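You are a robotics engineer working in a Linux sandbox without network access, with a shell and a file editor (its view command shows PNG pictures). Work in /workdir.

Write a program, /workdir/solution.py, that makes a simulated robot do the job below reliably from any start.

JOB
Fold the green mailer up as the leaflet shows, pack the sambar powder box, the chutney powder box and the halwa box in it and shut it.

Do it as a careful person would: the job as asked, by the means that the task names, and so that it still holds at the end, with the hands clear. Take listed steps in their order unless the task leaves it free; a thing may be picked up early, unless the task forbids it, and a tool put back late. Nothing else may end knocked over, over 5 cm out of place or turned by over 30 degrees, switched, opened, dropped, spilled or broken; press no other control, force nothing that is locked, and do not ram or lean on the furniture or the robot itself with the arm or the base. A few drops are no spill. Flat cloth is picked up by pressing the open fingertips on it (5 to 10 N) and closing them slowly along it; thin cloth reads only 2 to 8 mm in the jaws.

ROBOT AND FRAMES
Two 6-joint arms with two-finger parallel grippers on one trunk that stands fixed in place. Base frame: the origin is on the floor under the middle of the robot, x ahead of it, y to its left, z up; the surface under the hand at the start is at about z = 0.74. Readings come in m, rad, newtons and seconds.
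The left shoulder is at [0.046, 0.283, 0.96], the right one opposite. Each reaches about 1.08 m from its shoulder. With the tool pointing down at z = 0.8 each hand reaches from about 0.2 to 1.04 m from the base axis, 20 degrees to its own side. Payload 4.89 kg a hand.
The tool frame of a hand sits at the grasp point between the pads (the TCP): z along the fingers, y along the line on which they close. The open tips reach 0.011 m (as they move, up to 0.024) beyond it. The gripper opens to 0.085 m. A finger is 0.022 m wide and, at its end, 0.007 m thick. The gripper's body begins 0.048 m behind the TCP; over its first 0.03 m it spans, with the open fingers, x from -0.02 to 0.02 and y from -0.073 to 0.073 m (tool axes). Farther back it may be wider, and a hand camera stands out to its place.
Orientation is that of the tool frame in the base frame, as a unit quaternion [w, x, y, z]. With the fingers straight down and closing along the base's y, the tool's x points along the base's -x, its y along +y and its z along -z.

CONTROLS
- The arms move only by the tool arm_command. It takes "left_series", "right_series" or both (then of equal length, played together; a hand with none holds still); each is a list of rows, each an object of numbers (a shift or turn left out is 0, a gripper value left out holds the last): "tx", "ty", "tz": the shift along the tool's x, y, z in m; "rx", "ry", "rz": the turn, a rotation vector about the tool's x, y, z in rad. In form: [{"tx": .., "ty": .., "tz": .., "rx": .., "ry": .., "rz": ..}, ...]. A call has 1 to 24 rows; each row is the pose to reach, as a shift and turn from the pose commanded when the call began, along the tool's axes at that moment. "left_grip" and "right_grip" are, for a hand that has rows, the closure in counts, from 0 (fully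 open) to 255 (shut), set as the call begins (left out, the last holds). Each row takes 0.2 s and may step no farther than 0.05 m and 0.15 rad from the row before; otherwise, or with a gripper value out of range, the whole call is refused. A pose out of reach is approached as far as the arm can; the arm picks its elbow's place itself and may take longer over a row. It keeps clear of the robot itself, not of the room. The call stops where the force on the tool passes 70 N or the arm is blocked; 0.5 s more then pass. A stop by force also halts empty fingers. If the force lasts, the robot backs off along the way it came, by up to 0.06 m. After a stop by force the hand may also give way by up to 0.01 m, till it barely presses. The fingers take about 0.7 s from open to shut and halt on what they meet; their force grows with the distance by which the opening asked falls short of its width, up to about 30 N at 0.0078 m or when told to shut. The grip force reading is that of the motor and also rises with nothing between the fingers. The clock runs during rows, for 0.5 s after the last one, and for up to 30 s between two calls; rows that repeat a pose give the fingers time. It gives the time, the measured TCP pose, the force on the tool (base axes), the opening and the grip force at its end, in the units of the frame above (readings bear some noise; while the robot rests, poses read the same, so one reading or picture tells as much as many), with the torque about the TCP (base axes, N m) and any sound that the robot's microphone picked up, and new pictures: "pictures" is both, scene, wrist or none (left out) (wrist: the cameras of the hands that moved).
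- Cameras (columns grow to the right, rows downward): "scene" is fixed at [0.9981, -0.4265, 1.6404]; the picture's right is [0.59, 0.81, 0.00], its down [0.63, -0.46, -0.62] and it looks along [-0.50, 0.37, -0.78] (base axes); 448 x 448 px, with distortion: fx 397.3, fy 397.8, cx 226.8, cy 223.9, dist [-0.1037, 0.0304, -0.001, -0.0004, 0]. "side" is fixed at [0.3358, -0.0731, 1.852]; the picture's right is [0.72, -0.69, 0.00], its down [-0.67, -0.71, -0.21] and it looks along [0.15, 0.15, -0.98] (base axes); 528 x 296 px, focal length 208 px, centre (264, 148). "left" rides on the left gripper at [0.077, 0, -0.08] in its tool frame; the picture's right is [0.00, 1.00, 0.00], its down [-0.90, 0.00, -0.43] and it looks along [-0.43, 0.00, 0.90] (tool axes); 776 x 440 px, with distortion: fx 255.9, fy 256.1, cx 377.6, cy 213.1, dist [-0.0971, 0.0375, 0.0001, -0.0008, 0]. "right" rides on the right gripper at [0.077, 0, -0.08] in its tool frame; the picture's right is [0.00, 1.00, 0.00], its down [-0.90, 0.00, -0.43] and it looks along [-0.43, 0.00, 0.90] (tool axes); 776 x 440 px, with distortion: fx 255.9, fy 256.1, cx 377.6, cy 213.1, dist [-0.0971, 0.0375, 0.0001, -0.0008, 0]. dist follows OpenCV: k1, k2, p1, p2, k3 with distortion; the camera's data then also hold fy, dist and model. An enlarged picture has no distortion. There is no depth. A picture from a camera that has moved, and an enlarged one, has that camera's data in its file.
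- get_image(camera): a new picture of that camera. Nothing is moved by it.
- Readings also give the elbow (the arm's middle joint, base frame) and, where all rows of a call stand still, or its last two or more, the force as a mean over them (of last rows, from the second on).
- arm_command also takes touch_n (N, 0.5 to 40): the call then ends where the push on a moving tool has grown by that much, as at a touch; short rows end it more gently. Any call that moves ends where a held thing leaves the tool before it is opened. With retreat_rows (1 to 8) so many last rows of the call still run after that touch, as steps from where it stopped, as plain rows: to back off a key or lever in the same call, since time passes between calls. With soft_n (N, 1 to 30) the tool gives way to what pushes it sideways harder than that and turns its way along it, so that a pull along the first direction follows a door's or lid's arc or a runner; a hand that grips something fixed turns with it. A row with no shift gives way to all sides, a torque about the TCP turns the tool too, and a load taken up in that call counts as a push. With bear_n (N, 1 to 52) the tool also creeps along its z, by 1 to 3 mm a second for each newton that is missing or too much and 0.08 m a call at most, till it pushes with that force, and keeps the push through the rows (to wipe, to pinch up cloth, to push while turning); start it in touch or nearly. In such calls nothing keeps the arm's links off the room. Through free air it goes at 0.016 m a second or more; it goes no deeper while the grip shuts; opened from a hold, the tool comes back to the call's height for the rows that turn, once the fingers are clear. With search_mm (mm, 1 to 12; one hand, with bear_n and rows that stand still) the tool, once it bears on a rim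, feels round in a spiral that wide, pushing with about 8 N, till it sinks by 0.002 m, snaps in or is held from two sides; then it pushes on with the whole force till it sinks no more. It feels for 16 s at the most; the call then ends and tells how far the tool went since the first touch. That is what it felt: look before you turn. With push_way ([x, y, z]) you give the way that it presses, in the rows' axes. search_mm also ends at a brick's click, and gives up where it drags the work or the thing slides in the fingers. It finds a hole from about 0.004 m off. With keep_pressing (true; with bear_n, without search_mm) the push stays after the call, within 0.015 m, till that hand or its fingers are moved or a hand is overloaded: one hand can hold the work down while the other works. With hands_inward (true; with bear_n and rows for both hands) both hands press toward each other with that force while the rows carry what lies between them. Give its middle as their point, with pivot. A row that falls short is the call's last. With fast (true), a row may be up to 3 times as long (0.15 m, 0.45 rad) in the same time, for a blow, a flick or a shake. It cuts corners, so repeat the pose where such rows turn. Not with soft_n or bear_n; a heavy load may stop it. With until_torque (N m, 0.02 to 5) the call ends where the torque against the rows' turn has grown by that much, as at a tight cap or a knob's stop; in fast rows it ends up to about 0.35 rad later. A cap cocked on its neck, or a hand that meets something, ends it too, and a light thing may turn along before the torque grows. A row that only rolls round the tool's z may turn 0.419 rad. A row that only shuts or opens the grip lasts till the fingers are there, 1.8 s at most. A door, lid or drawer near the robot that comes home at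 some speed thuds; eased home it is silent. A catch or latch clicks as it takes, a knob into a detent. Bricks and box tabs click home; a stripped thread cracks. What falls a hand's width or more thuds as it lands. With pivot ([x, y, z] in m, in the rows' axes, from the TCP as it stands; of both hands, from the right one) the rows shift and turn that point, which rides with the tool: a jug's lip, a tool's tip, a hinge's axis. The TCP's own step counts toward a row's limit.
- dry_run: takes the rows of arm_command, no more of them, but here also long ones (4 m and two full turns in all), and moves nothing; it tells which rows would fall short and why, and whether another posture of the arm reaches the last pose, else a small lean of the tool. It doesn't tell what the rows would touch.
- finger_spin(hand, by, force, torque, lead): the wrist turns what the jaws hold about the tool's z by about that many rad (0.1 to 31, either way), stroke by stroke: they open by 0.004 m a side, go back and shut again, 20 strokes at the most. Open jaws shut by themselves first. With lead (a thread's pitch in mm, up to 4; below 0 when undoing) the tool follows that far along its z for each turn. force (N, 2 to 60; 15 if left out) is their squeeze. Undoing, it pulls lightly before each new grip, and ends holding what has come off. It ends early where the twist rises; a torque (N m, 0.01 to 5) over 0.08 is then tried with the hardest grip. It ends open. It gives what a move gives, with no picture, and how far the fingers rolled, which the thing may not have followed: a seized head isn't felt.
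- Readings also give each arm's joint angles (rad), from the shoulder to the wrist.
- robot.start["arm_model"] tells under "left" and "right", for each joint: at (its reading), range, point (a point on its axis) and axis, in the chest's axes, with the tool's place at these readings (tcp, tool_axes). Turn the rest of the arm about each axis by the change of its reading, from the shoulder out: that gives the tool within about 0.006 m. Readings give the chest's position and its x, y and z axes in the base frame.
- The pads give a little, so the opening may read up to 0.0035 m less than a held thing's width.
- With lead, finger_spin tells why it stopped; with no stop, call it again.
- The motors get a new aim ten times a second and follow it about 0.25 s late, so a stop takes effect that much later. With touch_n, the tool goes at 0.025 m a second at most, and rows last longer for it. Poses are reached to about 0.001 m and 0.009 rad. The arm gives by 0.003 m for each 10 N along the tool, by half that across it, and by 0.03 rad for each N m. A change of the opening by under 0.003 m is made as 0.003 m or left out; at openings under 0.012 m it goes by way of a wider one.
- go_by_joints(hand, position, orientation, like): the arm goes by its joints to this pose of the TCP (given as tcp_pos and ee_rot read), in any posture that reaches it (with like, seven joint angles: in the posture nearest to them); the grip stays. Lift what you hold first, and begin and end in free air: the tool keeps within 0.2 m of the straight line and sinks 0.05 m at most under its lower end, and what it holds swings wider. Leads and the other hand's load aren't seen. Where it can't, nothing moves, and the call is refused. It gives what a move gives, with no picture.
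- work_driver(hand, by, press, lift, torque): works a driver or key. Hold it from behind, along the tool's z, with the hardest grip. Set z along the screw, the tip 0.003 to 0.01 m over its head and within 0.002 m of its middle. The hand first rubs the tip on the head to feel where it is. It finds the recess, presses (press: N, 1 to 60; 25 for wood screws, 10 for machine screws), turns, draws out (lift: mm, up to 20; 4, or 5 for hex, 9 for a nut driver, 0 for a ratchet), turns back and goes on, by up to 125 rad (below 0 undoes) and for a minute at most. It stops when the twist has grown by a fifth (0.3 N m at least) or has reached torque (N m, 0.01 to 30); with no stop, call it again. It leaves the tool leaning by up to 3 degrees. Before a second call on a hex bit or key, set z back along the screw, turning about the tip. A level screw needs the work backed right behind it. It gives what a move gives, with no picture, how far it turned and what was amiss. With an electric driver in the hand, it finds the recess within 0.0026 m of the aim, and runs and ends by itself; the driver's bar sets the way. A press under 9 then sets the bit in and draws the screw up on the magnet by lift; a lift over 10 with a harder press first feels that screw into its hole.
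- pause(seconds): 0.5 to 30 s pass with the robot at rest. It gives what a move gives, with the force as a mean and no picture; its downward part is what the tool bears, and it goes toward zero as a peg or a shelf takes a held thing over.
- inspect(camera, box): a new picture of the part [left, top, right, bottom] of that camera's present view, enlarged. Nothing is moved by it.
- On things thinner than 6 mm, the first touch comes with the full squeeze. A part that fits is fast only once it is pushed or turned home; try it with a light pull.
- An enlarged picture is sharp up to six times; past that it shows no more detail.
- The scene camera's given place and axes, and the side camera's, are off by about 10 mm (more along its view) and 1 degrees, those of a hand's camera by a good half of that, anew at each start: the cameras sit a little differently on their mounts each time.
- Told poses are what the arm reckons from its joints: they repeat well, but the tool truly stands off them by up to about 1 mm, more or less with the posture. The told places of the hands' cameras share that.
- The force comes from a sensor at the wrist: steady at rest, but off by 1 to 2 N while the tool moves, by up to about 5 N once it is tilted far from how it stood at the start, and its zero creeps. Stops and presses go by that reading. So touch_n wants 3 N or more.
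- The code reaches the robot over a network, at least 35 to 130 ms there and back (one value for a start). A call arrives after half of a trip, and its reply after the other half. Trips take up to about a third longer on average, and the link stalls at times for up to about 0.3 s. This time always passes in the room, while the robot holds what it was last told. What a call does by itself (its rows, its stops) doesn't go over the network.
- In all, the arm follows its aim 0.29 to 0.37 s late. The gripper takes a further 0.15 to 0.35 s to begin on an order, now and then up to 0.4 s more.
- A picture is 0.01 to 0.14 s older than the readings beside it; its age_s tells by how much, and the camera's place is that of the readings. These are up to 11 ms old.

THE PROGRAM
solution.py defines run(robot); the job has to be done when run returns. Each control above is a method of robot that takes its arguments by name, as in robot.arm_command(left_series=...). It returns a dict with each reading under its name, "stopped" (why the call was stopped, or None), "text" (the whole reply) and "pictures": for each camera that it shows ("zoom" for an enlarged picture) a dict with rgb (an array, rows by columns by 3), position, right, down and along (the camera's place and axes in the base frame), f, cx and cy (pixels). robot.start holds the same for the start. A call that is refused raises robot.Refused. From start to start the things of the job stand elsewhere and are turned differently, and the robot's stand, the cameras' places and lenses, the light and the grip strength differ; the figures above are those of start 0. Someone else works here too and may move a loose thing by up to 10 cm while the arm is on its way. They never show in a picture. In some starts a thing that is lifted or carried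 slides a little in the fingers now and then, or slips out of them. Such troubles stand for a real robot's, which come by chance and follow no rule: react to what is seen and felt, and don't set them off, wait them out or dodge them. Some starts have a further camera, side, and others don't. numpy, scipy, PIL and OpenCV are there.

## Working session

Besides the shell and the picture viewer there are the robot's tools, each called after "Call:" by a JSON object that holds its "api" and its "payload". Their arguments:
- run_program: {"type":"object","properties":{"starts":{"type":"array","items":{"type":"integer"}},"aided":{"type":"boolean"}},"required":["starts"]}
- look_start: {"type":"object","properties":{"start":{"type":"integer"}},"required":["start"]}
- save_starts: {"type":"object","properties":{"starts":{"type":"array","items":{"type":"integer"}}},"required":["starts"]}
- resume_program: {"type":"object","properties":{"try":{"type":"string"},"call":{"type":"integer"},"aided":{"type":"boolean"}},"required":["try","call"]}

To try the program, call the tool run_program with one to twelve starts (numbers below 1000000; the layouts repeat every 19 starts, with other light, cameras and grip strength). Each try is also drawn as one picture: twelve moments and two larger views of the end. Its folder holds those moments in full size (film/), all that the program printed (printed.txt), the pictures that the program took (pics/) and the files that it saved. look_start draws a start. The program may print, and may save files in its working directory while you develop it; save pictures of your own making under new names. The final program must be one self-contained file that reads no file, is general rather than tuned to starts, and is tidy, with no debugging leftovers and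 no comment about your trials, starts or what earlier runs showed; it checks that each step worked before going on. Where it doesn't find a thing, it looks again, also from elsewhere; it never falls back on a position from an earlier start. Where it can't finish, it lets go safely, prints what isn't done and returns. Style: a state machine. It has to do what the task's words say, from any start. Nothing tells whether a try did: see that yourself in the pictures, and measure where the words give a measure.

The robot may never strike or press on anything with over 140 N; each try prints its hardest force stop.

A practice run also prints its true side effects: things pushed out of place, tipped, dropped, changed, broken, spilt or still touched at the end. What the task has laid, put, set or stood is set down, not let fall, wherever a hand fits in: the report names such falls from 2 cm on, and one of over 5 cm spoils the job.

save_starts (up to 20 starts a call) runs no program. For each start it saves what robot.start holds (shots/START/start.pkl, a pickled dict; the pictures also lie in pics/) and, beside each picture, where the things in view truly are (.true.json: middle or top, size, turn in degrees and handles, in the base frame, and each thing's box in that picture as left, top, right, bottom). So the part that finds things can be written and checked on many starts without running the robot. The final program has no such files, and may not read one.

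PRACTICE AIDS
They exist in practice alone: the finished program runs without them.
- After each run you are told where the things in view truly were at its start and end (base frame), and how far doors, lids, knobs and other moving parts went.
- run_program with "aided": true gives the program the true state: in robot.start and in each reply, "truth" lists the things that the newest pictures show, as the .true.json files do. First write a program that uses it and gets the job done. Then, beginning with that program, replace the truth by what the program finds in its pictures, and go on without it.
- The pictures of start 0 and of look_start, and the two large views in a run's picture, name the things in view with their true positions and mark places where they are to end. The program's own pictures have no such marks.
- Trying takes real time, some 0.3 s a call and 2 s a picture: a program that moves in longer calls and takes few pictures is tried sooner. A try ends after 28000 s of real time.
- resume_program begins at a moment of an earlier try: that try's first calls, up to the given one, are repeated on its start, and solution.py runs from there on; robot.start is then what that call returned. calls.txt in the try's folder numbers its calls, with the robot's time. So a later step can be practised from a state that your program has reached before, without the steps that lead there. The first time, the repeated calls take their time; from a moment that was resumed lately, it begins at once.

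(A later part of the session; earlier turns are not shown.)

View /workdir/dev/trays.png

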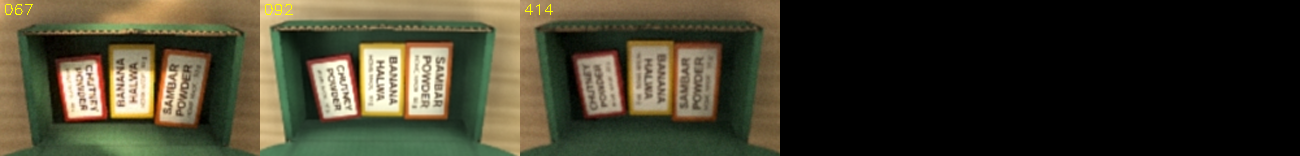

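Call:
{"api": "run_program", "payload": {"starts": [500,501,502,503,504,505,506,507,508,509,510,511]}}

```text
start 500: the program ran to its end; ended at 798 s after 425 calls; force stops 0; side effects: none; picture: runs/090_start500/film.png
truly, at the start (base frame, m): green mailer middle [0.487, 0.069, 0.741], turned -173.0 degrees; sambar powder box middle [0.415, 0.256, 0.75], turned 151.0 degrees; green mailer inside top [0.488, 0.065, 0.743], turned -173.0 degrees; chutney powder box middle [0.417, 0.399, 0.75], turned -63.0 degrees; halwa box middle [0.337, -0.437, 0.75], turned 161.0 degrees; leaflet middle [0.83, -0.116, 0.873], turned -91.0 degrees; green mailer left lid wing middle [0.628, -0.1, 0.741], turned to 0.0 degrees (shut 90.0, open 0.0); green mailer left back ear middle [0.629, -0.006, 0.741], turned to 0.0 degrees (shut 90.0, open 0.0); green mailer lid middle [0.508, -0.112, 0.741], turned to -0.0 degrees (shut 90.0, open 0.0); green mailer tuck flap middle [0.518, -0.199, 0.741], turned to -0.0 degrees (shut 90.0, open 0.0); green mailer back wall middle [0.498, -0.023, 0.741], turned to -0.0 degrees (shut 90.0, open 0.0); green mailer left outer wall middle [0.626, 0.085, 0.741], turned to -0.0 degrees (shut 90.0, open 0.0); green mailer left wall top middle [0.661, 0.089, 0.741], turned to 0.0 degrees (shut 90.0, open 0.0); green mailer left inner wall middle [0.695, 0.093, 0.741], turned to 0.0 degrees (shut 90.0, open 0.0); green mailer right lid wing middle [0.388, -0.127, 0.741], turned to 0.0 degrees (shut 90.0, open 0.0); green mailer right back ear middle [0.366, -0.036, 0.741], turned to 0.0 degrees (shut 90.0, open 0.0)
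truly, at the end (base frame, m): green mailer middle [0.471, 0.002, 0.741], turned -89.0 degrees; green mailer inside top [0.475, 0.002, 0.743], turned -89.0 degrees; halwa box middle [0.469, 0.003, 0.753], turned -179.0 degrees; green mailer right wall top middle [0.472, -0.103, 0.804], turned to 92.8 degrees (shut 90.0, open 0.0); green mailer left wall top middle [0.47, 0.107, 0.804], turned to 93.2 degrees (shut 90.0, open 0.0); green mailer left front ear middle [0.436, 0.106, 0.772], turned to 89.5 degrees (shut 90.0, open 0.0); green mailer right lid wing middle [0.473, -0.094, 0.779], turned to 93.6 degrees (shut 90.0, open 0.0); green mailer left lid wing middle [0.47, 0.096, 0.779], turned to 96.0 degrees (shut 90.0, open 0.0); green mailer right outer wall middle [0.472, -0.107, 0.773], turned to 89.6 degrees (shut 90.0, open 0.0); green mailer left outer wall middle [0.47, 0.11, 0.773], turned to 89.6 degrees (shut 90.0, open 0.0); green mailer lid middle [0.471, 0.002, 0.802], turned to 91.0 degrees (shut 90.0, open 0.0); green mailer right inner wall middle [0.472, -0.1, 0.773], turned to 86.6 degrees (shut 90.0, open 0.0); green mailer left inner wall middle [0.47, 0.103, 0.773], turned to 86.1 degrees (shut 90.0, open 0.0); green mailer left back ear middle [0.503, 0.107, 0.771], turned to 89.5 degrees (shut 90.0, open 0.0); green mailer front wall middle [0.41, 0.001, 0.773], turned to 89.2 degrees (shut 90.0, open 0.0); green mailer tuck flap middle [0.413, 0.001, 0.772], turned to 88.7 degrees (shut 90.0, open 0.0)
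truly, parts that move: green mailer left lid wing turns from 90 (shut) to 0 (open) degrees: 0 at the start, 0 to 163.2 on the way, 96 at the end; green mailer left back ear turns from 90 (shut) to 0 (open) degrees: 0 at the start, -28.4 to 147.7 on the way, 89.5 at the end; green mailer lid turns from 90 (shut) to 0 (open) degrees: -0 at the start, -0 to 91 on the way, 91 at the end; green mailer tuck flap turns from 90 (shut) to 0 (open) degrees: -0 at the start, -0 to 108.9 on the way, 88.7 at the end; green mailer back wall turns from 90 (shut) to 0 (open) degrees: -0 at the start, -0.1 to 148.3 on the way, 91.2 at the end; green mailer left outer wall turns from 90 (shut) to 0 (open) degrees: -0 at the start, -0.1 to 90.3 on the way, 89.6 at the end; green mailer left wall top turns from 90 (shut) to 0 (open) degrees: 0 at the start, -0.3 to 99.5 on the way, 93.2 at the end; green mailer left inner wall turns from 90 (shut) to 0 (open) degrees: 0 at the start, 0 to 111.2 on the way, 86.1 at the end
The mailer is folded, packed and shut.

start 501: the program ran to its end; ended at 854 s after 473 calls; force stops 0; side effects: none; picture: runs/090_start501/film.png
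truly, at the start (base frame, m): green mailer middle [0.57, 0.054, 0.741], turned -108.0 degrees; sambar powder box middle [0.446, 0.299, 0.75], turned -63.0 degrees; green mailer inside top [0.573, 0.053, 0.743], turned -108.0 degrees; chutney powder box middle [0.634, 0.394, 0.75], turned 40.0 degrees; halwa box middle [0.413, -0.334, 0.75], turned 24.0 degrees; green mailer right back ear middle [0.614, -0.1, 0.741], turned to 0.0 degrees (shut 90.0, open 0.0); green mailer right inner wall middle [0.504, -0.145, 0.741], turned to 0.0 degrees (shut 90.0, open 0.0); green mailer right lid wing middle [0.706, -0.118, 0.741], turned to 0.0 degrees (shut 90.0, open 0.0); green mailer right wall top middle [0.515, -0.112, 0.741], turned to 0.0 degrees (shut 90.0, open 0.0); green mailer right outer wall middle [0.526, -0.079, 0.741], turned to 0.0 degrees (shut 90.0, open 0.0); green mailer left inner wall middle [0.635, 0.252, 0.741], turned to 0.0 degrees (shut 90.0, open 0.0); green mailer back wall middle [0.657, 0.025, 0.741], turned to -0.0 degrees (shut 90.0, open 0.0); green mailer left wall top middle [0.624, 0.22, 0.741], turned to 0.0 degrees (shut 90.0, open 0.0); green mailer right front ear middle [0.442, -0.043, 0.741], turned to -0.0 degrees (shut 90.0, open 0.0); green mailer lid middle [0.743, -0.003, 0.741], turned to -0.0 degrees (shut 90.0, open 0.0); green mailer left outer wall middle [0.613, 0.187, 0.741], turned to -0.0 degrees (shut 90.0, open 0.0)
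truly, at the end (base frame, m): green mailer middle [0.47, -0.002, 0.741], turned -91.0 degrees; sambar powder box middle [0.474, 0.057, 0.753], turned -2.0 degrees; green mailer inside top [0.474, -0.002, 0.743], turned -91.0 degrees; chutney powder box middle [0.472, -0.063, 0.753], turned 3.0 degrees; halwa box middle [0.474, -0.006, 0.753], turned 0.0 degrees; green mailer right wall top middle [0.469, -0.108, 0.804], turned to 92.5 degrees (shut 90.0, open 0.0); green mailer left wall top middle [0.471, 0.103, 0.804], turned to 92.7 degrees (shut 90.0, open 0.0); green mailer right front ear middle [0.435, -0.107, 0.772], turned to 89.5 degrees (shut 90.0, open 0.0); green mailer left front ear middle [0.437, 0.103, 0.772], turned to 89.5 degrees (shut 90.0, open 0.0); green mailer right lid wing middle [0.469, -0.097, 0.779], turned to 96.9 degrees (shut 90.0, open 0.0); green mailer left lid wing middle [0.471, 0.093, 0.779], turned to 95.0 degrees (shut 90.0, open 0.0); green mailer right outer wall middle [0.469, -0.111, 0.773], turned to 89.6 degrees (shut 90.0, open 0.0); green mailer right inner wall middle [0.469, -0.104, 0.773], turned to 86.9 degrees (shut 90.0, open 0.0); green mailer left outer wall middle [0.471, 0.106, 0.773], turned to 89.6 degrees (shut 90.0, open 0.0); green mailer lid middle [0.47, -0.002, 0.802], turned to 91.2 degrees (shut 90.0, open 0.0); green mailer left inner wall middle [0.471, 0.099, 0.773], turned to 86.7 degrees (shut 90.0, open 0.0)
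truly, parts that move: green mailer right back ear turns from 90 (shut) to 0 (open) degrees: 0 at the start, -11 to 153 on the way, 89.5 at the end; green mailer right inner wall turns from 90 (shut) to 0 (open) degrees: 0 at the start, 0 to 109.7 on the way, 86.9 at the end; green mailer right lid wing turns from 90 (shut) to 0 (open) degrees: 0 at the start, 0 to 164.5 on the way, 96.9 at the end; green mailer right wall top turns from 90 (shut) to 0 (open) degrees: 0 at the start, 0 to 97.6 on the way, 92.5 at the end; green mailer right outer wall turns from 90 (shut) to 0 (open) degrees: 0 at the start, 0 to 90.4 on the way, 89.6 at the end; green mailer left inner wall turns from 90 (shut) to 0 (open) degrees: 0 at the start, 0 to 110.2 on the way, 86.7 at the end; green mailer back wall turns from 90 (shut) to 0 (open) degrees: -0 at the start, -0.1 to 147.5 on the way, 91.1 at the end; green mailer left wall top turns from 90 (shut) to 0 (open) degrees: 0 at the start, -0.2 to 99.4 on the way, 92.7 at the end
While packing the boxes: the chutney box is no longer held
The mailer is folded, packed and shut.

start 502: the program ran to its end; ended at 738 s after 412 calls; force stops 0; side effects: none; picture: runs/090_start502/film.png
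truly, at the start (base frame, m): green mailer middle [0.615, 0.05, 0.741], turned -132.0 degrees; sambar powder box middle [0.493, 0.304, 0.75], turned -60.0 degrees; green mailer inside top [0.618, 0.047, 0.743], turned -132.0 degrees; chutney powder box middle [0.643, 0.317, 0.75], turned -70.0 degrees; halwa box middle [0.654, -0.411, 0.75], turned 40.0 degrees; green mailer right inner wall middle [0.476, -0.106, 0.741], turned to 0.0 degrees (shut 90.0, open 0.0); green mailer right back ear middle [0.595, -0.109, 0.741], turned to 0.0 degrees (shut 90.0, open 0.0); green mailer left front ear middle [0.635, 0.209, 0.741], turned to -0.0 degrees (shut 90.0, open 0.0); green mailer right wall top middle [0.499, -0.08, 0.741], turned to 0.0 degrees (shut 90.0, open 0.0); green mailer left inner wall middle [0.755, 0.206, 0.741], turned to 0.0 degrees (shut 90.0, open 0.0); green mailer right outer wall middle [0.522, -0.054, 0.741], turned to -0.0 degrees (shut 90.0, open 0.0); green mailer left wall top middle [0.732, 0.18, 0.741], turned to 0.0 degrees (shut 90.0, open 0.0); green mailer right lid wing middle [0.672, -0.162, 0.741], turned to 0.0 degrees (shut 90.0, open 0.0); green mailer left outer wall middle [0.708, 0.154, 0.741], turned to -0.0 degrees (shut 90.0, open 0.0); green mailer right front ear middle [0.46, 0.012, 0.741], turned to -0.0 degrees (shut 90.0, open 0.0); green mailer back wall middle [0.684, -0.011, 0.741], turned to -0.0 degrees (shut 90.0, open 0.0)
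truly, at the end (base frame, m): green mailer middle [0.467, 0.0, 0.741], turned -91.0 degrees; green mailer inside top [0.471, 0.0, 0.743], turned -91.0 degrees; chutney powder box middle [0.471, -0.056, 0.753], turned 1.0 degrees; halwa box middle [0.467, 0.003, 0.753], turned 0.0 degrees; green mailer right wall top middle [0.466, -0.105, 0.804], turned to 92.8 degrees (shut 90.0, open 0.0); green mailer left wall top middle [0.468, 0.106, 0.804], turned to 93.1 degrees (shut 90.0, open 0.0); green mailer right front ear middle [0.432, -0.104, 0.772], turned to 89.5 degrees (shut 90.0, open 0.0); green mailer right lid wing middle [0.467, -0.094, 0.779], turned to 95.8 degrees (shut 90.0, open 0.0); green mailer left front ear middle [0.434, 0.106, 0.772], turned to 89.5 degrees (shut 90.0, open 0.0); green mailer left lid wing middle [0.469, 0.096, 0.779], turned to 93.8 degrees (shut 90.0, open 0.0); green mailer right outer wall middle [0.466, -0.108, 0.773], turned to 89.6 degrees (shut 90.0, open 0.0); green mailer right inner wall middle [0.466, -0.101, 0.773], turned to 86.5 degrees (shut 90.0, open 0.0); green mailer left outer wall middle [0.468, 0.109, 0.773], turned to 89.6 degrees (shut 90.0, open 0.0); green mailer lid middle [0.468, 0.0, 0.802], turned to 91.2 degrees (shut 90.0, open 0.0); green mailer left inner wall middle [0.468, 0.102, 0.773], turned to 86.3 degrees (shut 90.0, open 0.0); green mailer right back ear middle [0.499, -0.105, 0.771], turned to 89.5 degrees (shut 90.0, open 0.0)
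truly, parts that move: green mailer right inner wall turns from 90 (shut) to 0 (open) degrees: 0 at the start, 0 to 108.9 on the way, 86.5 at the end; green mailer right back ear turns from 90 (shut) to 0 (open) degrees: 0 at the start, -11.5 to 149.3 on the way, 89.5 at the end; green mailer left front ear turns from 90 (shut) to 0 (open) degrees: -0 at the start, -23.8 to 150.5 on the way, 89.5 at the end; green mailer right wall top turns from 90 (shut) to 0 (open) degrees: 0 at the start, -0.1 to 96.7 on the way, 92.8 at the end; green mailer left inner wall turns from 90 (shut) to 0 (open) degrees: 0 at the start, 0 to 110.6 on the way, 86.3 at the end; green mailer right outer wall turns from 90 (shut) to 0 (open) degrees: -0 at the start, -0 to 90.4 on the way, 89.6 at the end; green mailer left wall top turns from 90 (shut) to 0 (open) degrees: 0 at the start, -0.2 to 99.4 on the way, 93.1 at the end; green mailer right lid wing turns from 90 (shut) to 0 (open) degrees: 0 at the start, 0 to 162.6 on the way, 95.8 at the end
The mailer is folded, packed and shut.

start 503: the program ran to its end; ended at 738 s after 427 calls; force stops 0; side effects: none; picture: runs/090_start503/film.png
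truly, at the start (base frame, m): green mailer middle [0.572, 0.027, 0.741], turned -99.0 degrees; sambar powder box middle [0.634, 0.425, 0.75], turned 13.0 degrees; green mailer inside top [0.576, 0.027, 0.743], turned -99.0 degrees; chutney powder box middle [0.406, 0.319, 0.75], turned -33.0 degrees; halwa box middle [0.499, -0.309, 0.75], turned -58.0 degrees; green mailer right outer wall middle [0.55, -0.111, 0.741], turned to -0.0 degrees (shut 90.0, open 0.0); green mailer right wall top middle [0.545, -0.145, 0.741], turned to 0.0 degrees (shut 90.0, open 0.0); green mailer right front ear middle [0.462, -0.089, 0.741], turned to -0.0 degrees (shut 90.0, open 0.0); green mailer right back ear middle [0.641, -0.117, 0.741], turned to 0.0 degrees (shut 90.0, open 0.0); green mailer right inner wall middle [0.539, -0.179, 0.741], turned to 0.0 degrees (shut 90.0, open 0.0); green mailer front wall middle [0.482, 0.042, 0.741], turned to 0.0 degrees (shut 90.0, open 0.0); green mailer back wall middle [0.663, 0.013, 0.741], turned to -0.0 degrees (shut 90.0, open 0.0); green mailer right lid wing middle [0.734, -0.121, 0.741], turned to 0.0 degrees (shut 90.0, open 0.0); green mailer lid middle [0.752, -0.002, 0.741], turned to -0.0 degrees (shut 90.0, open 0.0); green mailer left inner wall middle [0.605, 0.234, 0.741], turned to 0.0 degrees (shut 90.0, open 0.0); green mailer left outer wall middle [0.594, 0.165, 0.741], turned to -0.0 degrees (shut 90.0, open 0.0)
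truly, at the end (base frame, m): green mailer middle [0.47, -0.002, 0.741], turned -91.0 degrees; sambar powder box middle [0.477, 0.06, 0.753], turned -6.0 degrees; green mailer inside top [0.474, -0.002, 0.743], turned -91.0 degrees; chutney powder box middle [0.474, -0.06, 0.753], turned 1.0 degrees; halwa box middle [0.476, 0.0, 0.753], turned -1.0 degrees; green mailer right wall top middle [0.468, -0.107, 0.804], turned to 92.0 degrees (shut 90.0, open 0.0); green mailer left wall top middle [0.472, 0.103, 0.804], turned to 92.7 degrees (shut 90.0, open 0.0); green mailer right front ear middle [0.434, -0.106, 0.772], turned to 89.5 degrees (shut 90.0, open 0.0); green mailer right lid wing middle [0.468, -0.097, 0.779], turned to 93.6 degrees (shut 90.0, open 0.0); green mailer left front ear middle [0.438, 0.104, 0.772], turned to 89.5 degrees (shut 90.0, open 0.0); green mailer left lid wing middle [0.472, 0.094, 0.779], turned to 93.4 degrees (shut 90.0, open 0.0); green mailer right outer wall middle [0.468, -0.11, 0.773], turned to 89.6 degrees (shut 90.0, open 0.0); green mailer right inner wall middle [0.468, -0.103, 0.773], turned to 87.4 degrees (shut 90.0, open 0.0); green mailer lid middle [0.47, -0.002, 0.802], turned to 91.1 degrees (shut 90.0, open 0.0); green mailer left outer wall middle [0.472, 0.107, 0.773], turned to 89.6 degrees (shut 90.0, open 0.0); green mailer left inner wall middle [0.472, 0.1, 0.773], turned to 86.6 degrees (shut 90.0, open 0.0)
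truly, parts that move: green mailer right outer wall turns from 90 (shut) to 0 (open) degrees: -0 at the start, -0 to 90.4 on the way, 89.6 at the end; green mailer right wall top turns from 90 (shut) to 0 (open) degrees: 0 at the start, -0.2 to 94.4 on the way, 92 at the end; green mailer right front ear turns from 90 (shut) to 0 (open) degrees: -0 at the start, -23.7 to 153 on the way, 89.5 at the end; green mailer right back ear turns from 90 (shut) to 0 (open) degrees: 0 at the start, -12 to 147 on the way, 89.5 at the end; green mailer right inner wall turns from 90 (shut) to 0 (open) degrees: 0 at the start, 0 to 111.6 on the way, 87.4 at the end; green mailer front wall turns from 90 (shut) to 0 (open) degrees: 0 at the start, 0 to 145 on the way, 89.2 at the end; green mailer back wall turns from 90 (shut) to 0 (open) degrees: -0 at the start, -0.1 to 148.3 on the way, 91.2 at the end; green mailer right lid wing turns from 90 (shut) to 0 (open) degrees: 0 at the start, 0 to 159.1 on the way, 93.6 at the end
The mailer is folded, packed and shut.

start 504: the program ran to its end; ended at 752 s after 390 calls; force stops 0; side effects: none; picture: runs/090_start504/film.png
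truly, at the start (base frame, m): green mailer middle [0.492, 0.144, 0.741], turned -88.0 degrees; sambar powder box middle [0.459, 0.501, 0.75], turned -159.0 degrees; green mailer inside top [0.496, 0.145, 0.743], turned -88.0 degrees; chutney powder box middle [0.816, 0.436, 0.75], turned -60.0 degrees; halwa box middle [0.51, -0.128, 0.75], turned -172.0 degrees; green mailer left inner wall middle [0.484, 0.353, 0.741], turned to 0.0 degrees (shut 90.0, open 0.0); green mailer left wall top middle [0.485, 0.319, 0.741], turned to 0.0 degrees (shut 90.0, open 0.0); green mailer right inner wall middle [0.5, -0.065, 0.741], turned to 0.0 degrees (shut 90.0, open 0.0); green mailer right wall top middle [0.499, -0.03, 0.741], turned to 0.0 degrees (shut 90.0, open 0.0); green mailer right back ear middle [0.588, 0.016, 0.741], turned to 0.0 degrees (shut 90.0, open 0.0); green mailer right outer wall middle [0.497, 0.005, 0.741], turned to -0.0 degrees (shut 90.0, open 0.0); green mailer left outer wall middle [0.486, 0.284, 0.741], turned to -0.0 degrees (shut 90.0, open 0.0); green mailer left front ear middle [0.396, 0.273, 0.741], turned to -0.0 degrees (shut 90.0, open 0.0); green mailer right lid wing middle [0.68, 0.031, 0.741], turned to 0.0 degrees (shut 90.0, open 0.0); green mailer right front ear middle [0.406, 0.009, 0.741], turned to -0.0 degrees (shut 90.0, open 0.0); green mailer left back ear middle [0.577, 0.28, 0.741], turned to 0.0 degrees (shut 90.0, open 0.0)
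truly, at the end (base frame, m): green mailer middle [0.471, 0.001, 0.741], turned -90.0 degrees; sambar powder box middle [0.475, 0.057, 0.753], turned -179.0 degrees; green mailer inside top [0.475, 0.001, 0.743], turned -90.0 degrees; chutney powder box middle [0.474, -0.058, 0.753], turned 1.0 degrees; halwa box middle [0.473, 0.0, 0.753], turned -180.0 degrees; green mailer right wall top middle [0.471, -0.104, 0.804], turned to 93.2 degrees (shut 90.0, open 0.0); green mailer left wall top middle [0.471, 0.106, 0.804], turned to 94.0 degrees (shut 90.0, open 0.0); green mailer right front ear middle [0.437, -0.104, 0.772], turned to 89.5 degrees (shut 90.0, open 0.0); green mailer left front ear middle [0.437, 0.106, 0.772], turned to 89.5 degrees (shut 90.0, open 0.0); green mailer right lid wing middle [0.471, -0.094, 0.779], turned to 95.3 degrees (shut 90.0, open 0.0); green mailer left lid wing middle [0.472, 0.096, 0.779], turned to 95.1 degrees (shut 90.0, open 0.0); green mailer right outer wall middle [0.471, -0.108, 0.773], turned to 89.6 degrees (shut 90.0, open 0.0); green mailer left outer wall middle [0.471, 0.109, 0.773], turned to 89.6 degrees (shut 90.0, open 0.0); green mailer right inner wall middle [0.471, -0.101, 0.773], turned to 86.1 degrees (shut 90.0, open 0.0); green mailer lid middle [0.471, 0.001, 0.802], turned to 91.1 degrees (shut 90.0, open 0.0); green mailer left inner wall middle [0.471, 0.102, 0.773], turned to 85.4 degrees (shut 90.0, open 0.0)
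truly, parts that move: green mailer left inner wall turns from 90 (shut) to 0 (open) degrees: 0 at the start, 0 to 100.3 on the way, 85.4 at the end; green mailer left wall top turns from 90 (shut) to 0 (open) degrees: 0 at the start, -0.3 to 99.4 on the way, 94 at the end; green mailer right inner wall turns from 90 (shut) to 0 (open) degrees: 0 at the start, 0 to 110.6 on the way, 86.1 at the end; green mailer right wall top turns from 90 (shut) to 0 (open) degrees: 0 at the start, -0.1 to 94.7 on the way, 93.2 at the end; green mailer right back ear turns from 90 (shut) to 0 (open) degrees: 0 at the start, -10.8 to 149.8 on the way, 89.5 at the end; green mailer right outer wall turns from 90 (shut) to 0 (open) degrees: -0 at the start, -0 to 90.2 on the way, 89.6 at the end; green mailer left outer wall turns from 90 (shut) to 0 (open) degrees: -0 at the start, -0.1 to 90.4 on the way, 89.6 at the end; green mailer left front ear turns from 90 (shut) to 0 (open) degrees: -0 at the start, -22.1 to 155.1 on the way, 89.5 at the end
The mailer is folded, packed and shut.

start 505: the program ran to its end; ended at 789 s after 438 calls; force stops 0; side effects: none; picture: runs/090_start505/film.png
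truly, at the start (base frame, m): green mailer middle [0.469, -0.035, 0.741], turned -119.0 degrees; sambar powder box middle [0.523, 0.263, 0.75], turned -150.0 degrees; green mailer inside top [0.473, -0.037, 0.743], turned -119.0 degrees; chutney powder box middle [0.542, 0.384, 0.75], turned -135.0 degrees; halwa box middle [0.469, -0.32, 0.75], turned 118.0 degrees; green mailer right back ear middle [0.484, -0.195, 0.741], turned to 0.0 degrees (shut 90.0, open 0.0); green mailer right lid wing middle [0.57, -0.23, 0.741], turned to 0.0 degrees (shut 90.0, open 0.0); green mailer back wall middle [0.549, -0.08, 0.741], turned to -0.0 degrees (shut 90.0, open 0.0); green mailer lid middle [0.628, -0.125, 0.741], turned to -0.0 degrees (shut 90.0, open 0.0); green mailer left inner wall middle [0.571, 0.147, 0.741], turned to 0.0 degrees (shut 90.0, open 0.0); green mailer right outer wall middle [0.401, -0.157, 0.741], turned to -0.0 degrees (shut 90.0, open 0.0); green mailer right wall top middle [0.384, -0.188, 0.741], turned to 0.0 degrees (shut 90.0, open 0.0); green mailer left wall top middle [0.555, 0.117, 0.741], turned to 0.0 degrees (shut 90.0, open 0.0); green mailer tuck flap middle [0.704, -0.167, 0.741], turned to -0.0 degrees (shut 90.0, open 0.0); green mailer left front ear middle [0.455, 0.124, 0.741], turned to -0.0 degrees (shut 90.0, open 0.0); green mailer right inner wall middle [0.367, -0.218, 0.741], turned to 0.0 degrees (shut 90.0, open 0.0)
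truly, at the end (base frame, m): green mailer middle [0.471, -0.002, 0.741], turned -90.0 degrees; sambar powder box middle [0.473, 0.05, 0.753], turned -180.0 degrees; green mailer inside top [0.475, -0.002, 0.743], turned -90.0 degrees; chutney powder box middle [0.477, -0.06, 0.753], turned -175.0 degrees; halwa box middle [0.471, -0.002, 0.753], turned 0.0 degrees; green mailer right wall top middle [0.471, -0.107, 0.804], turned to 92.7 degrees (shut 90.0, open 0.0); green mailer left wall top middle [0.471, 0.104, 0.804], turned to 93.0 degrees (shut 90.0, open 0.0); green mailer right front ear middle [0.437, -0.107, 0.772], turned to 89.5 degrees (shut 90.0, open 0.0); green mailer right lid wing middle [0.471, -0.096, 0.779], turned to 95.4 degrees (shut 90.0, open 0.0); green mailer left front ear middle [0.437, 0.104, 0.772], turned to 89.5 degrees (shut 90.0, open 0.0); green mailer left lid wing middle [0.471, 0.093, 0.779], turned to 95.1 degrees (shut 90.0, open 0.0); green mailer right outer wall middle [0.471, -0.11, 0.773], turned to 89.6 degrees (shut 90.0, open 0.0); green mailer right inner wall middle [0.471, -0.103, 0.773], turned to 86.7 degrees (shut 90.0, open 0.0); green mailer lid middle [0.471, -0.002, 0.802], turned to 91.1 degrees (shut 90.0, open 0.0); green mailer left outer wall middle [0.471, 0.107, 0.773], turned to 89.6 degrees (shut 90.0, open 0.0); green mailer left inner wall middle [0.471, 0.1, 0.773], turned to 86.3 degrees (shut 90.0, open 0.0)
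truly, parts that move: green mailer right back ear turns from 90 (shut) to 0 (open) degrees: 0 at the start, -12 to 148.6 on the way, 89.5 at the end; green mailer right lid wing turns from 90 (shut) to 0 (open) degrees: 0 at the start, 0 to 162.2 on the way, 95.4 at the end; green mailer back wall turns from 90 (shut) to 0 (open) degrees: -0 at the start, -0.1 to 148.3 on the way, 91.1 at the end; green mailer lid turns from 90 (shut) to 0 (open) degrees: -0 at the start, -6.5 to 91.1 on the way, 91.1 at the end; green mailer left inner wall turns from 90 (shut) to 0 (open) degrees: 0 at the start, 0 to 109.6 on the way, 86.3 at the end; green mailer right outer wall turns from 90 (shut) to 0 (open) degrees: -0 at the start, -0 to 90.4 on the way, 89.6 at the end; green mailer right wall top turns from 90 (shut) to 0 (open) degrees: 0 at the start, -0.2 to 94.7 on the way, 92.7 at the end; green mailer left wall top turns from 90 (shut) to 0 (open) degrees: 0 at the start, -0.1 to 99.5 on the way, 93 at the end
The mailer is folded, packed and shut.

start 506: the program ran to its end; ended at 764 s after 393 calls; force stops 0; side effects: none; picture: runs/090_start506/film.png
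truly, at the start (base frame, m): green mailer middle [0.638, 0.081, 0.741], turned 64.0 degrees; sambar powder box middle [0.443, 0.381, 0.75], turned -127.0 degrees; green mailer inside top [0.635, 0.082, 0.743], turned 64.0 degrees; chutney powder box middle [0.589, 0.394, 0.75], turned -47.0 degrees; halwa box middle [0.593, -0.393, 0.75], turned -55.0 degrees; green mailer right lid wing middle [0.525, 0.269, 0.741], turned to 0.0 degrees (shut 90.0, open 0.0); green mailer right back ear middle [0.614, 0.239, 0.741], turned to 0.0 degrees (shut 90.0, open 0.0); green mailer lid middle [0.474, 0.16, 0.741], turned to -0.0 degrees (shut 90.0, open 0.0); green mailer left inner wall middle [0.547, -0.108, 0.741], turned to 0.0 degrees (shut 90.0, open 0.0); green mailer right wall top middle [0.714, 0.238, 0.741], turned to 0.0 degrees (shut 90.0, open 0.0); green mailer left wall top middle [0.562, -0.077, 0.741], turned to 0.0 degrees (shut 90.0, open 0.0); green mailer right outer wall middle [0.699, 0.207, 0.741], turned to -0.0 degrees (shut 90.0, open 0.0); green mailer right inner wall middle [0.729, 0.269, 0.741], turned to 0.0 degrees (shut 90.0, open 0.0); green mailer back wall middle [0.555, 0.121, 0.741], turned to -0.0 degrees (shut 90.0, open 0.0); green mailer tuck flap middle [0.396, 0.198, 0.741], turned to -0.0 degrees (shut 90.0, open 0.0); green mailer left outer wall middle [0.577, -0.045, 0.741], turned to -0.0 degrees (shut 90.0, open 0.0)
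truly, at the end (base frame, m): green mailer middle [0.468, 0.001, 0.741], turned -92.0 degrees; sambar powder box middle [0.478, 0.059, 0.753], turned 173.0 degrees; green mailer inside top [0.472, 0.001, 0.743], turned -92.0 degrees; chutney powder box middle [0.475, -0.057, 0.753], turned 4.0 degrees; halwa box middle [0.47, 0.001, 0.753], turned -2.0 degrees; green mailer right wall top middle [0.465, -0.104, 0.804], turned to 92.7 degrees (shut 90.0, open 0.0); green mailer left wall top middle [0.472, 0.106, 0.804], turned to 93.3 degrees (shut 90.0, open 0.0); green mailer right front ear middle [0.431, -0.103, 0.772], turned to 89.5 degrees (shut 90.0, open 0.0); green mailer left front ear middle [0.438, 0.107, 0.772], turned to 89.5 degrees (shut 90.0, open 0.0); green mailer right lid wing middle [0.466, -0.094, 0.779], turned to 95.0 degrees (shut 90.0, open 0.0); green mailer left lid wing middle [0.472, 0.096, 0.779], turned to 94.4 degrees (shut 90.0, open 0.0); green mailer right outer wall middle [0.465, -0.107, 0.773], turned to 89.6 degrees (shut 90.0, open 0.0); green mailer right inner wall middle [0.465, -0.1, 0.773], turned to 86.7 degrees (shut 90.0, open 0.0); green mailer lid middle [0.469, 0.001, 0.802], turned to 91.1 degrees (shut 90.0, open 0.0); green mailer left outer wall middle [0.472, 0.109, 0.773], turned to 89.6 degrees (shut 90.0, open 0.0); green mailer left inner wall middle [0.472, 0.102, 0.773], turned to 86.1 degrees (shut 90.0, open 0.0)
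truly, parts that move: green mailer right lid wing turns from 90 (shut) to 0 (open) degrees: 0 at the start, 0 to 161.6 on the way, 95 at the end; green mailer right back ear turns from 90 (shut) to 0 (open) degrees: 0 at the start, -11.4 to 146.2 on the way, 89.5 at the end; green mailer lid turns from 90 (shut) to 0 (open) degrees: -0 at the start, -7.7 to 91.1 on the way, 91.1 at the end; green mailer left inner wall turns from 90 (shut) to 0 (open) degrees: 0 at the start, 0 to 101.6 on the way, 86.1 at the end; green mailer right wall top turns from 90 (shut) to 0 (open) degrees: 0 at the start, -0.2 to 94.3 on the way, 92.7 at the end; green mailer left wall top turns from 90 (shut) to 0 (open) degrees: 0 at the start, -0.2 to 99.2 on the way, 93.3 at the end; green mailer right outer wall turns from 90 (shut) to 0 (open) degrees: -0 at the start, -0 to 90.4 on the way, 89.6 at the end; green mailer right inner wall turns from 90 (shut) to 0 (open) degrees: 0 at the start, 0 to 110.8 on the way, 86.7 at the end
The mailer is folded, packed and shut.

start 507: the program ran to its end; ended at 765 s after 394 calls; force stops 0; side effects: none; picture: runs/090_start507/film.png
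truly, at the start (base frame, m): green mailer middle [0.546, -0.017, 0.741], turned 33.0 degrees; sambar powder box middle [0.59, 0.386, 0.75], turned -8.0 degrees; green mailer inside top [0.544, -0.013, 0.743], turned 33.0 degrees; chutney powder box middle [0.553, 0.526, 0.75], turned 19.0 degrees; halwa box middle [0.576, -0.349, 0.75], turned -179.0 degrees; green mailer left front ear middle [0.484, -0.164, 0.741], turned to -0.0 degrees (shut 90.0, open 0.0); green mailer front wall middle [0.596, -0.094, 0.741], turned to 0.0 degrees (shut 90.0, open 0.0); green mailer left outer wall middle [0.428, -0.092, 0.741], turned to -0.0 degrees (shut 90.0, open 0.0); green mailer left wall top middle [0.399, -0.111, 0.741], turned to -0.0 degrees (shut 90.0, open 0.0); green mailer left inner wall middle [0.37, -0.129, 0.741], turned to -0.0 degrees (shut 90.0, open 0.0); green mailer right front ear middle [0.706, -0.022, 0.741], turned to -0.0 degrees (shut 90.0, open 0.0); green mailer right lid wing middle [0.549, 0.203, 0.741], turned to 0.0 degrees (shut 90.0, open 0.0); green mailer left back ear middle [0.386, -0.011, 0.741], turned to 0.0 degrees (shut 90.0, open 0.0); green mailer back wall middle [0.496, 0.061, 0.741], turned to -0.0 degrees (shut 90.0, open 0.0); green mailer right outer wall middle [0.664, 0.059, 0.741], turned to -0.0 degrees (shut 90.0, open 0.0); green mailer tuck flap middle [0.401, 0.21, 0.741], turned to -0.0 degrees (shut 90.0, open 0.0)
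truly, at the end (base frame, m): green mailer middle [0.472, 0.003, 0.741], turned -89.0 degrees; sambar powder box middle [0.474, 0.056, 0.753], turned 1.0 degrees; green mailer inside top [0.476, 0.003, 0.743], turned -89.0 degrees; chutney powder box middle [0.48, -0.054, 0.753], turned 5.0 degrees; halwa box middle [0.474, 0.002, 0.753], turned -179.0 degrees; green mailer left wall top middle [0.47, 0.108, 0.804], turned to 93.3 degrees (shut 90.0, open 0.0); green mailer right wall top middle [0.473, -0.102, 0.804], turned to 92.7 degrees (shut 90.0, open 0.0); green mailer left front ear middle [0.436, 0.108, 0.772], turned to 89.5 degrees (shut 90.0, open 0.0); green mailer left lid wing middle [0.471, 0.098, 0.779], turned to 95.1 degrees (shut 90.0, open 0.0); green mailer right front ear middle [0.44, -0.103, 0.772], turned to 89.5 degrees (shut 90.0, open 0.0); green mailer right lid wing middle [0.474, -0.093, 0.779], turned to 93.3 degrees (shut 90.0, open 0.0); green mailer left outer wall middle [0.47, 0.112, 0.773], turned to 89.6 degrees (shut 90.0, open 0.0); green mailer left inner wall middle [0.47, 0.104, 0.773], turned to 86.0 degrees (shut 90.0, open 0.0); green mailer lid middle [0.472, 0.003, 0.802], turned to 91.2 degrees (shut 90.0, open 0.0); green mailer right outer wall middle [0.473, -0.105, 0.773], turned to 89.6 degrees (shut 90.0, open 0.0); green mailer right inner wall middle [0.473, -0.098, 0.773], turned to 86.6 degrees (shut 90.0, open 0.0)
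truly, parts that move: green mailer left front ear turns from 90 (shut) to 0 (open) degrees: -0 at the start, -27 to 152.1 on the way, 89.5 at the end; green mailer front wall turns from 90 (shut) to 0 (open) degrees: 0 at the start, 0 to 146.1 on the way, 89.3 at the end; green mailer left outer wall turns from 90 (shut) to 0 (open) degrees: -0 at the start, -0.1 to 90.3 on the way, 89.6 at the end; green mailer left wall top turns from 90 (shut) to 0 (open) degrees: -0 at the start, -0.1 to 99.5 on the way, 93.3 at the end; green mailer left inner wall turns from 90 (shut) to 0 (open) degrees: -0 at the start, -0 to 110.4 on the way, 86 at the end; green mailer right front ear turns from 90 (shut) to 0 (open) degrees: -0 at the start, -27 to 153.7 on the way, 89.5 at the end; green mailer right lid wing turns from 90 (shut) to 0 (open) degrees: 0 at the start, 0 to 158.7 on the way, 93.3 at the end; green mailer left back ear turns from 90 (shut) to 0 (open) degrees: 0 at the start, -27.9 to 150.9 on the way, 89.5 at the end
The mailer is folded, packed and shut.

start 508: the program ran to its end; ended at 768 s after 418 calls; force stops 0; side effects: none; picture: runs/090_start508/film.png
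truly, at the start (base frame, m): green mailer middle [0.414, -0.079, 0.741], turned -83.0 degrees; sambar powder box middle [0.382, 0.271, 0.75], turned 118.0 degrees; green mailer inside top [0.418, -0.078, 0.743], turned -83.0 degrees; chutney powder box middle [0.63, 0.188, 0.75], turned 42.0 degrees; halwa box middle [0.382, -0.38, 0.75], turned -105.0 degrees; green mailer right back ear middle [0.521, -0.199, 0.741], turned to 0.0 degrees (shut 90.0, open 0.0); green mailer right lid wing middle [0.611, -0.176, 0.741], turned to 0.0 degrees (shut 90.0, open 0.0); green mailer right inner wall middle [0.44, -0.286, 0.741], turned to 0.0 degrees (shut 90.0, open 0.0); green mailer right wall top middle [0.436, -0.252, 0.741], turned to 0.0 degrees (shut 90.0, open 0.0); green mailer right outer wall middle [0.432, -0.218, 0.741], turned to -0.0 degrees (shut 90.0, open 0.0); green mailer left lid wing middle [0.582, 0.063, 0.741], turned to 0.0 degrees (shut 90.0, open 0.0); green mailer left back ear middle [0.488, 0.063, 0.741], turned to 0.0 degrees (shut 90.0, open 0.0); green mailer lid middle [0.596, -0.057, 0.741], turned to -0.0 degrees (shut 90.0, open 0.0); green mailer right front ear middle [0.341, -0.221, 0.741], turned to -0.0 degrees (shut 90.0, open 0.0); green mailer left inner wall middle [0.389, 0.129, 0.741], turned to 0.0 degrees (shut 90.0, open 0.0); green mailer back wall middle [0.506, -0.068, 0.741], turned to -0.0 degrees (shut 90.0, open 0.0)
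truly, at the end (base frame, m): green mailer middle [0.465, 0.0, 0.741], turned -91.0 degrees; sambar powder box middle [0.471, 0.059, 0.753], turned 176.0 degrees; green mailer inside top [0.469, 0.0, 0.743], turned -91.0 degrees; chutney powder box middle [0.469, -0.057, 0.753], turned 2.0 degrees; green mailer right wall top middle [0.464, -0.105, 0.804], turned to 92.8 degrees (shut 90.0, open 0.0); green mailer left wall top middle [0.466, 0.106, 0.804], turned to 93.2 degrees (shut 90.0, open 0.0); green mailer right lid wing middle [0.465, -0.095, 0.779], turned to 93.7 degrees (shut 90.0, open 0.0); green mailer left front ear middle [0.432, 0.106, 0.772], turned to 89.5 degrees (shut 90.0, open 0.0); green mailer left lid wing middle [0.466, 0.095, 0.779], turned to 96.3 degrees (shut 90.0, open 0.0); green mailer right outer wall middle [0.464, -0.108, 0.773], turned to 89.6 degrees (shut 90.0, open 0.0); green mailer right inner wall middle [0.464, -0.101, 0.773], turned to 86.6 degrees (shut 90.0, open 0.0); green mailer left outer wall middle [0.466, 0.109, 0.773], turned to 89.6 degrees (shut 90.0, open 0.0); green mailer lid middle [0.465, 0.0, 0.802], turned to 91.1 degrees (shut 90.0, open 0.0); green mailer left inner wall middle [0.466, 0.102, 0.773], turned to 86.2 degrees (shut 90.0, open 0.0); green mailer right back ear middle [0.497, -0.105, 0.771], turned to 89.5 degrees (shut 90.0, open 0.0); green mailer left back ear middle [0.499, 0.105, 0.771], turned to 89.5 degrees (shut 90.0, open 0.0)
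truly, parts that move: green mailer right back ear turns from 90 (shut) to 0 (open) degrees: 0 at the start, -11 to 147.5 on the way, 89.5 at the end; green mailer right lid wing turns from 90 (shut) to 0 (open) degrees: 0 at the start, 0 to 159.6 on the way, 93.7 at the end; green mailer right inner wall turns from 90 (shut) to 0 (open) degrees: 0 at the start, 0 to 110.3 on the way, 86.6 at the end; green mailer right wall top turns from 90 (shut) to 0 (open) degrees: 0 at the start, -0.2 to 94.7 on the way, 92.8 at the end; green mailer right outer wall turns from 90 (shut) to 0 (open) degrees: -0 at the start, -0 to 90.3 on the way, 89.6 at the end; green mailer left lid wing turns from 90 (shut) to 0 (open) degrees: 0 at the start, 0 to 165.1 on the way, 96.3 at the end; green mailer left back ear turns from 90 (shut) to 0 (open) degrees: 0 at the start, -27.4 to 154.9 on the way, 89.5 at the end; green mailer lid turns from 90 (shut) to 0 (open) degrees: -0 at the start, -5.4 to 91.1 on the way, 91.1 at the end
The mailer is folded, packed and shut.

start 509: the program ran to its end; ended at 706 s after 399 calls; force stops 0; side effects: none; picture: runs/090_start509/film.png
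truly, at the start (base frame, m): green mailer middle [0.486, 0.089, 0.741], turned -71.0 degrees; sambar powder box middle [0.585, 0.365, 0.75], turned 172.0 degrees; green mailer inside top [0.49, 0.09, 0.743], turned -71.0 degrees; chutney powder box middle [0.383, 0.418, 0.75], turned 94.0 degrees; halwa box middle [0.582, -0.239, 0.75], turned -10.0 degrees; green mailer right outer wall middle [0.533, -0.043, 0.741], turned to -0.0 degrees (shut 90.0, open 0.0); green mailer right wall top middle [0.544, -0.076, 0.741], turned to 0.0 degrees (shut 90.0, open 0.0); green mailer right back ear middle [0.616, -0.005, 0.741], turned to 0.0 degrees (shut 90.0, open 0.0); green mailer right inner wall middle [0.556, -0.108, 0.741], turned to 0.0 degrees (shut 90.0, open 0.0); green mailer right front ear middle [0.445, -0.066, 0.741], turned to -0.0 degrees (shut 90.0, open 0.0); green mailer left lid wing middle [0.619, 0.263, 0.741], turned to 0.0 degrees (shut 90.0, open 0.0); green mailer back wall middle [0.573, 0.12, 0.741], turned to -0.0 degrees (shut 90.0, open 0.0); green mailer right lid wing middle [0.699, 0.036, 0.741], turned to 0.0 degrees (shut 90.0, open 0.0); green mailer front wall middle [0.4, 0.058, 0.741], turned to 0.0 degrees (shut 90.0, open 0.0); green mailer left back ear middle [0.528, 0.243, 0.741], turned to 0.0 degrees (shut 90.0, open 0.0); green mailer lid middle [0.658, 0.15, 0.741], turned to -0.0 degrees (shut 90.0, open 0.0)
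truly, at the end (base frame, m): green mailer middle [0.469, -0.001, 0.741], turned -92.0 degrees; green mailer inside top [0.473, -0.001, 0.743], turned -92.0 degrees; chutney powder box middle [0.472, -0.059, 0.753], turned 179.0 degrees; halwa box middle [0.472, 0.001, 0.753], turned -2.0 degrees; green mailer right wall top middle [0.466, -0.106, 0.804], turned to 92.9 degrees (shut 90.0, open 0.0); green mailer left wall top middle [0.473, 0.104, 0.804], turned to 93.3 degrees (shut 90.0, open 0.0); green mailer right front ear middle [0.432, -0.105, 0.772], turned to 89.5 degrees (shut 90.0, open 0.0); green mailer right lid wing middle [0.466, -0.096, 0.779], turned to 94.8 degrees (shut 90.0, open 0.0); green mailer left front ear middle [0.439, 0.106, 0.772], turned to 89.5 degrees (shut 90.0, open 0.0); green mailer left lid wing middle [0.473, 0.094, 0.779], turned to 95.7 degrees (shut 90.0, open 0.0); green mailer right outer wall middle [0.465, -0.109, 0.773], turned to 89.6 degrees (shut 90.0, open 0.0); green mailer right inner wall middle [0.466, -0.102, 0.773], turned to 86.4 degrees (shut 90.0, open 0.0); green mailer lid middle [0.469, -0.001, 0.802], turned to 91.1 degrees (shut 90.0, open 0.0); green mailer left outer wall middle [0.473, 0.108, 0.773], turned to 89.6 degrees (shut 90.0, open 0.0); green mailer left inner wall middle [0.473, 0.101, 0.773], turned to 86.0 degrees (shut 90.0, open 0.0); green mailer right back ear middle [0.498, -0.107, 0.771], turned to 89.5 degrees (shut 90.0, open 0.0)
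truly, parts that move: green mailer right outer wall turns from 90 (shut) to 0 (open) degrees: -0 at the start, -0 to 90.4 on the way, 89.6 at the end; green mailer right wall top turns from 90 (shut) to 0 (open) degrees: 0 at the start, -0.1 to 94.6 on the way, 92.9 at the end; green mailer right back ear turns from 90 (shut) to 0 (open) degrees: 0 at the start, -11.7 to 147.5 on the way, 89.5 at the end; green mailer right inner wall turns from 90 (shut) to 0 (open) degrees: 0 at the start, 0 to 110.9 on the way, 86.4 at the end; green mailer right front ear turns from 90 (shut) to 0 (open) degrees: -0 at the start, -21.7 to 153.7 on the way, 89.5 at the end; green mailer left lid wing turns from 90 (shut) to 0 (open) degrees: 0 at the start, 0 to 163.3 on the way, 95.7 at the end; green mailer back wall turns from 90 (shut) to 0 (open) degrees: -0 at the start, -0.1 to 148.2 on the way, 91.2 at the end; green mailer right lid wing turns from 90 (shut) to 0 (open) degrees: 0 at the start, 0 to 161.4 on the way, 94.8 at the end
The mailer is folded, packed and shut.

start 510: the program ran to its end; ended at 801 s after 421 calls; force stops 0; side effects: none; picture: runs/090_start510/film.png
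truly, at the start (base frame, m): green mailer middle [0.53, -0.145, 0.741], turned -121.0 degrees; sambar powder box middle [0.437, 0.364, 0.75], turned -3.0 degrees; green mailer inside top [0.533, -0.147, 0.743], turned -121.0 degrees; chutney powder box middle [0.763, 0.124, 0.75], turned -99.0 degrees; halwa box middle [0.561, -0.398, 0.75], turned 87.0 degrees; green mailer left inner wall middle [0.639, 0.033, 0.741], turned to 0.0 degrees (shut 90.0, open 0.0); green mailer left wall top middle [0.621, 0.004, 0.741], turned to 0.0 degrees (shut 90.0, open 0.0); green mailer left front ear middle [0.522, 0.015, 0.741], turned to -0.0 degrees (shut 90.0, open 0.0); green mailer left outer wall middle [0.603, -0.026, 0.741], turned to -0.0 degrees (shut 90.0, open 0.0); green mailer right lid wing middle [0.624, -0.343, 0.741], turned to 0.0 degrees (shut 90.0, open 0.0); green mailer right back ear middle [0.539, -0.305, 0.741], turned to 0.0 degrees (shut 90.0, open 0.0); green mailer left back ear middle [0.676, -0.08, 0.741], turned to 0.0 degrees (shut 90.0, open 0.0); green mailer lid middle [0.686, -0.24, 0.741], turned to -0.0 degrees (shut 90.0, open 0.0); green mailer tuck flap middle [0.76, -0.286, 0.741], turned to -0.0 degrees (shut 90.0, open 0.0); green mailer back wall middle [0.609, -0.193, 0.741], turned to -0.0 degrees (shut 90.0, open 0.0); green mailer right wall top middle [0.439, -0.294, 0.741], turned to 0.0 degrees (shut 90.0, open 0.0)
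truly, at the end (base frame, m): green mailer middle [0.472, 0.0, 0.741], turned -90.0 degrees; sambar powder box middle [0.476, 0.056, 0.753], turned 0.0 degrees; green mailer inside top [0.476, 0.0, 0.743], turned -90.0 degrees; chutney powder box middle [0.477, -0.058, 0.753], turned 4.0 degrees; halwa box middle [0.474, 0.0, 0.753], turned 0.0 degrees; green mailer left wall top middle [0.472, 0.105, 0.804], turned to 93.6 degrees (shut 90.0, open 0.0); green mailer right wall top middle [0.472, -0.105, 0.804], turned to 93.0 degrees (shut 90.0, open 0.0); green mailer left front ear middle [0.438, 0.105, 0.772], turned to 89.5 degrees (shut 90.0, open 0.0); green mailer right front ear middle [0.438, -0.105, 0.772], turned to 89.5 degrees (shut 90.0, open 0.0); green mailer left lid wing middle [0.473, 0.095, 0.779], turned to 94.9 degrees (shut 90.0, open 0.0); green mailer right lid wing middle [0.472, -0.095, 0.779], turned to 95.4 degrees (shut 90.0, open 0.0); green mailer left outer wall middle [0.472, 0.109, 0.773], turned to 89.6 degrees (shut 90.0, open 0.0); green mailer right outer wall middle [0.472, -0.109, 0.773], turned to 89.6 degrees (shut 90.0, open 0.0); green mailer right inner wall middle [0.472, -0.101, 0.773], turned to 86.4 degrees (shut 90.0, open 0.0); green mailer left inner wall middle [0.472, 0.101, 0.773], turned to 85.7 degrees (shut 90.0, open 0.0); green mailer lid middle [0.472, 0.0, 0.802], turned to 91.2 degrees (shut 90.0, open 0.0)
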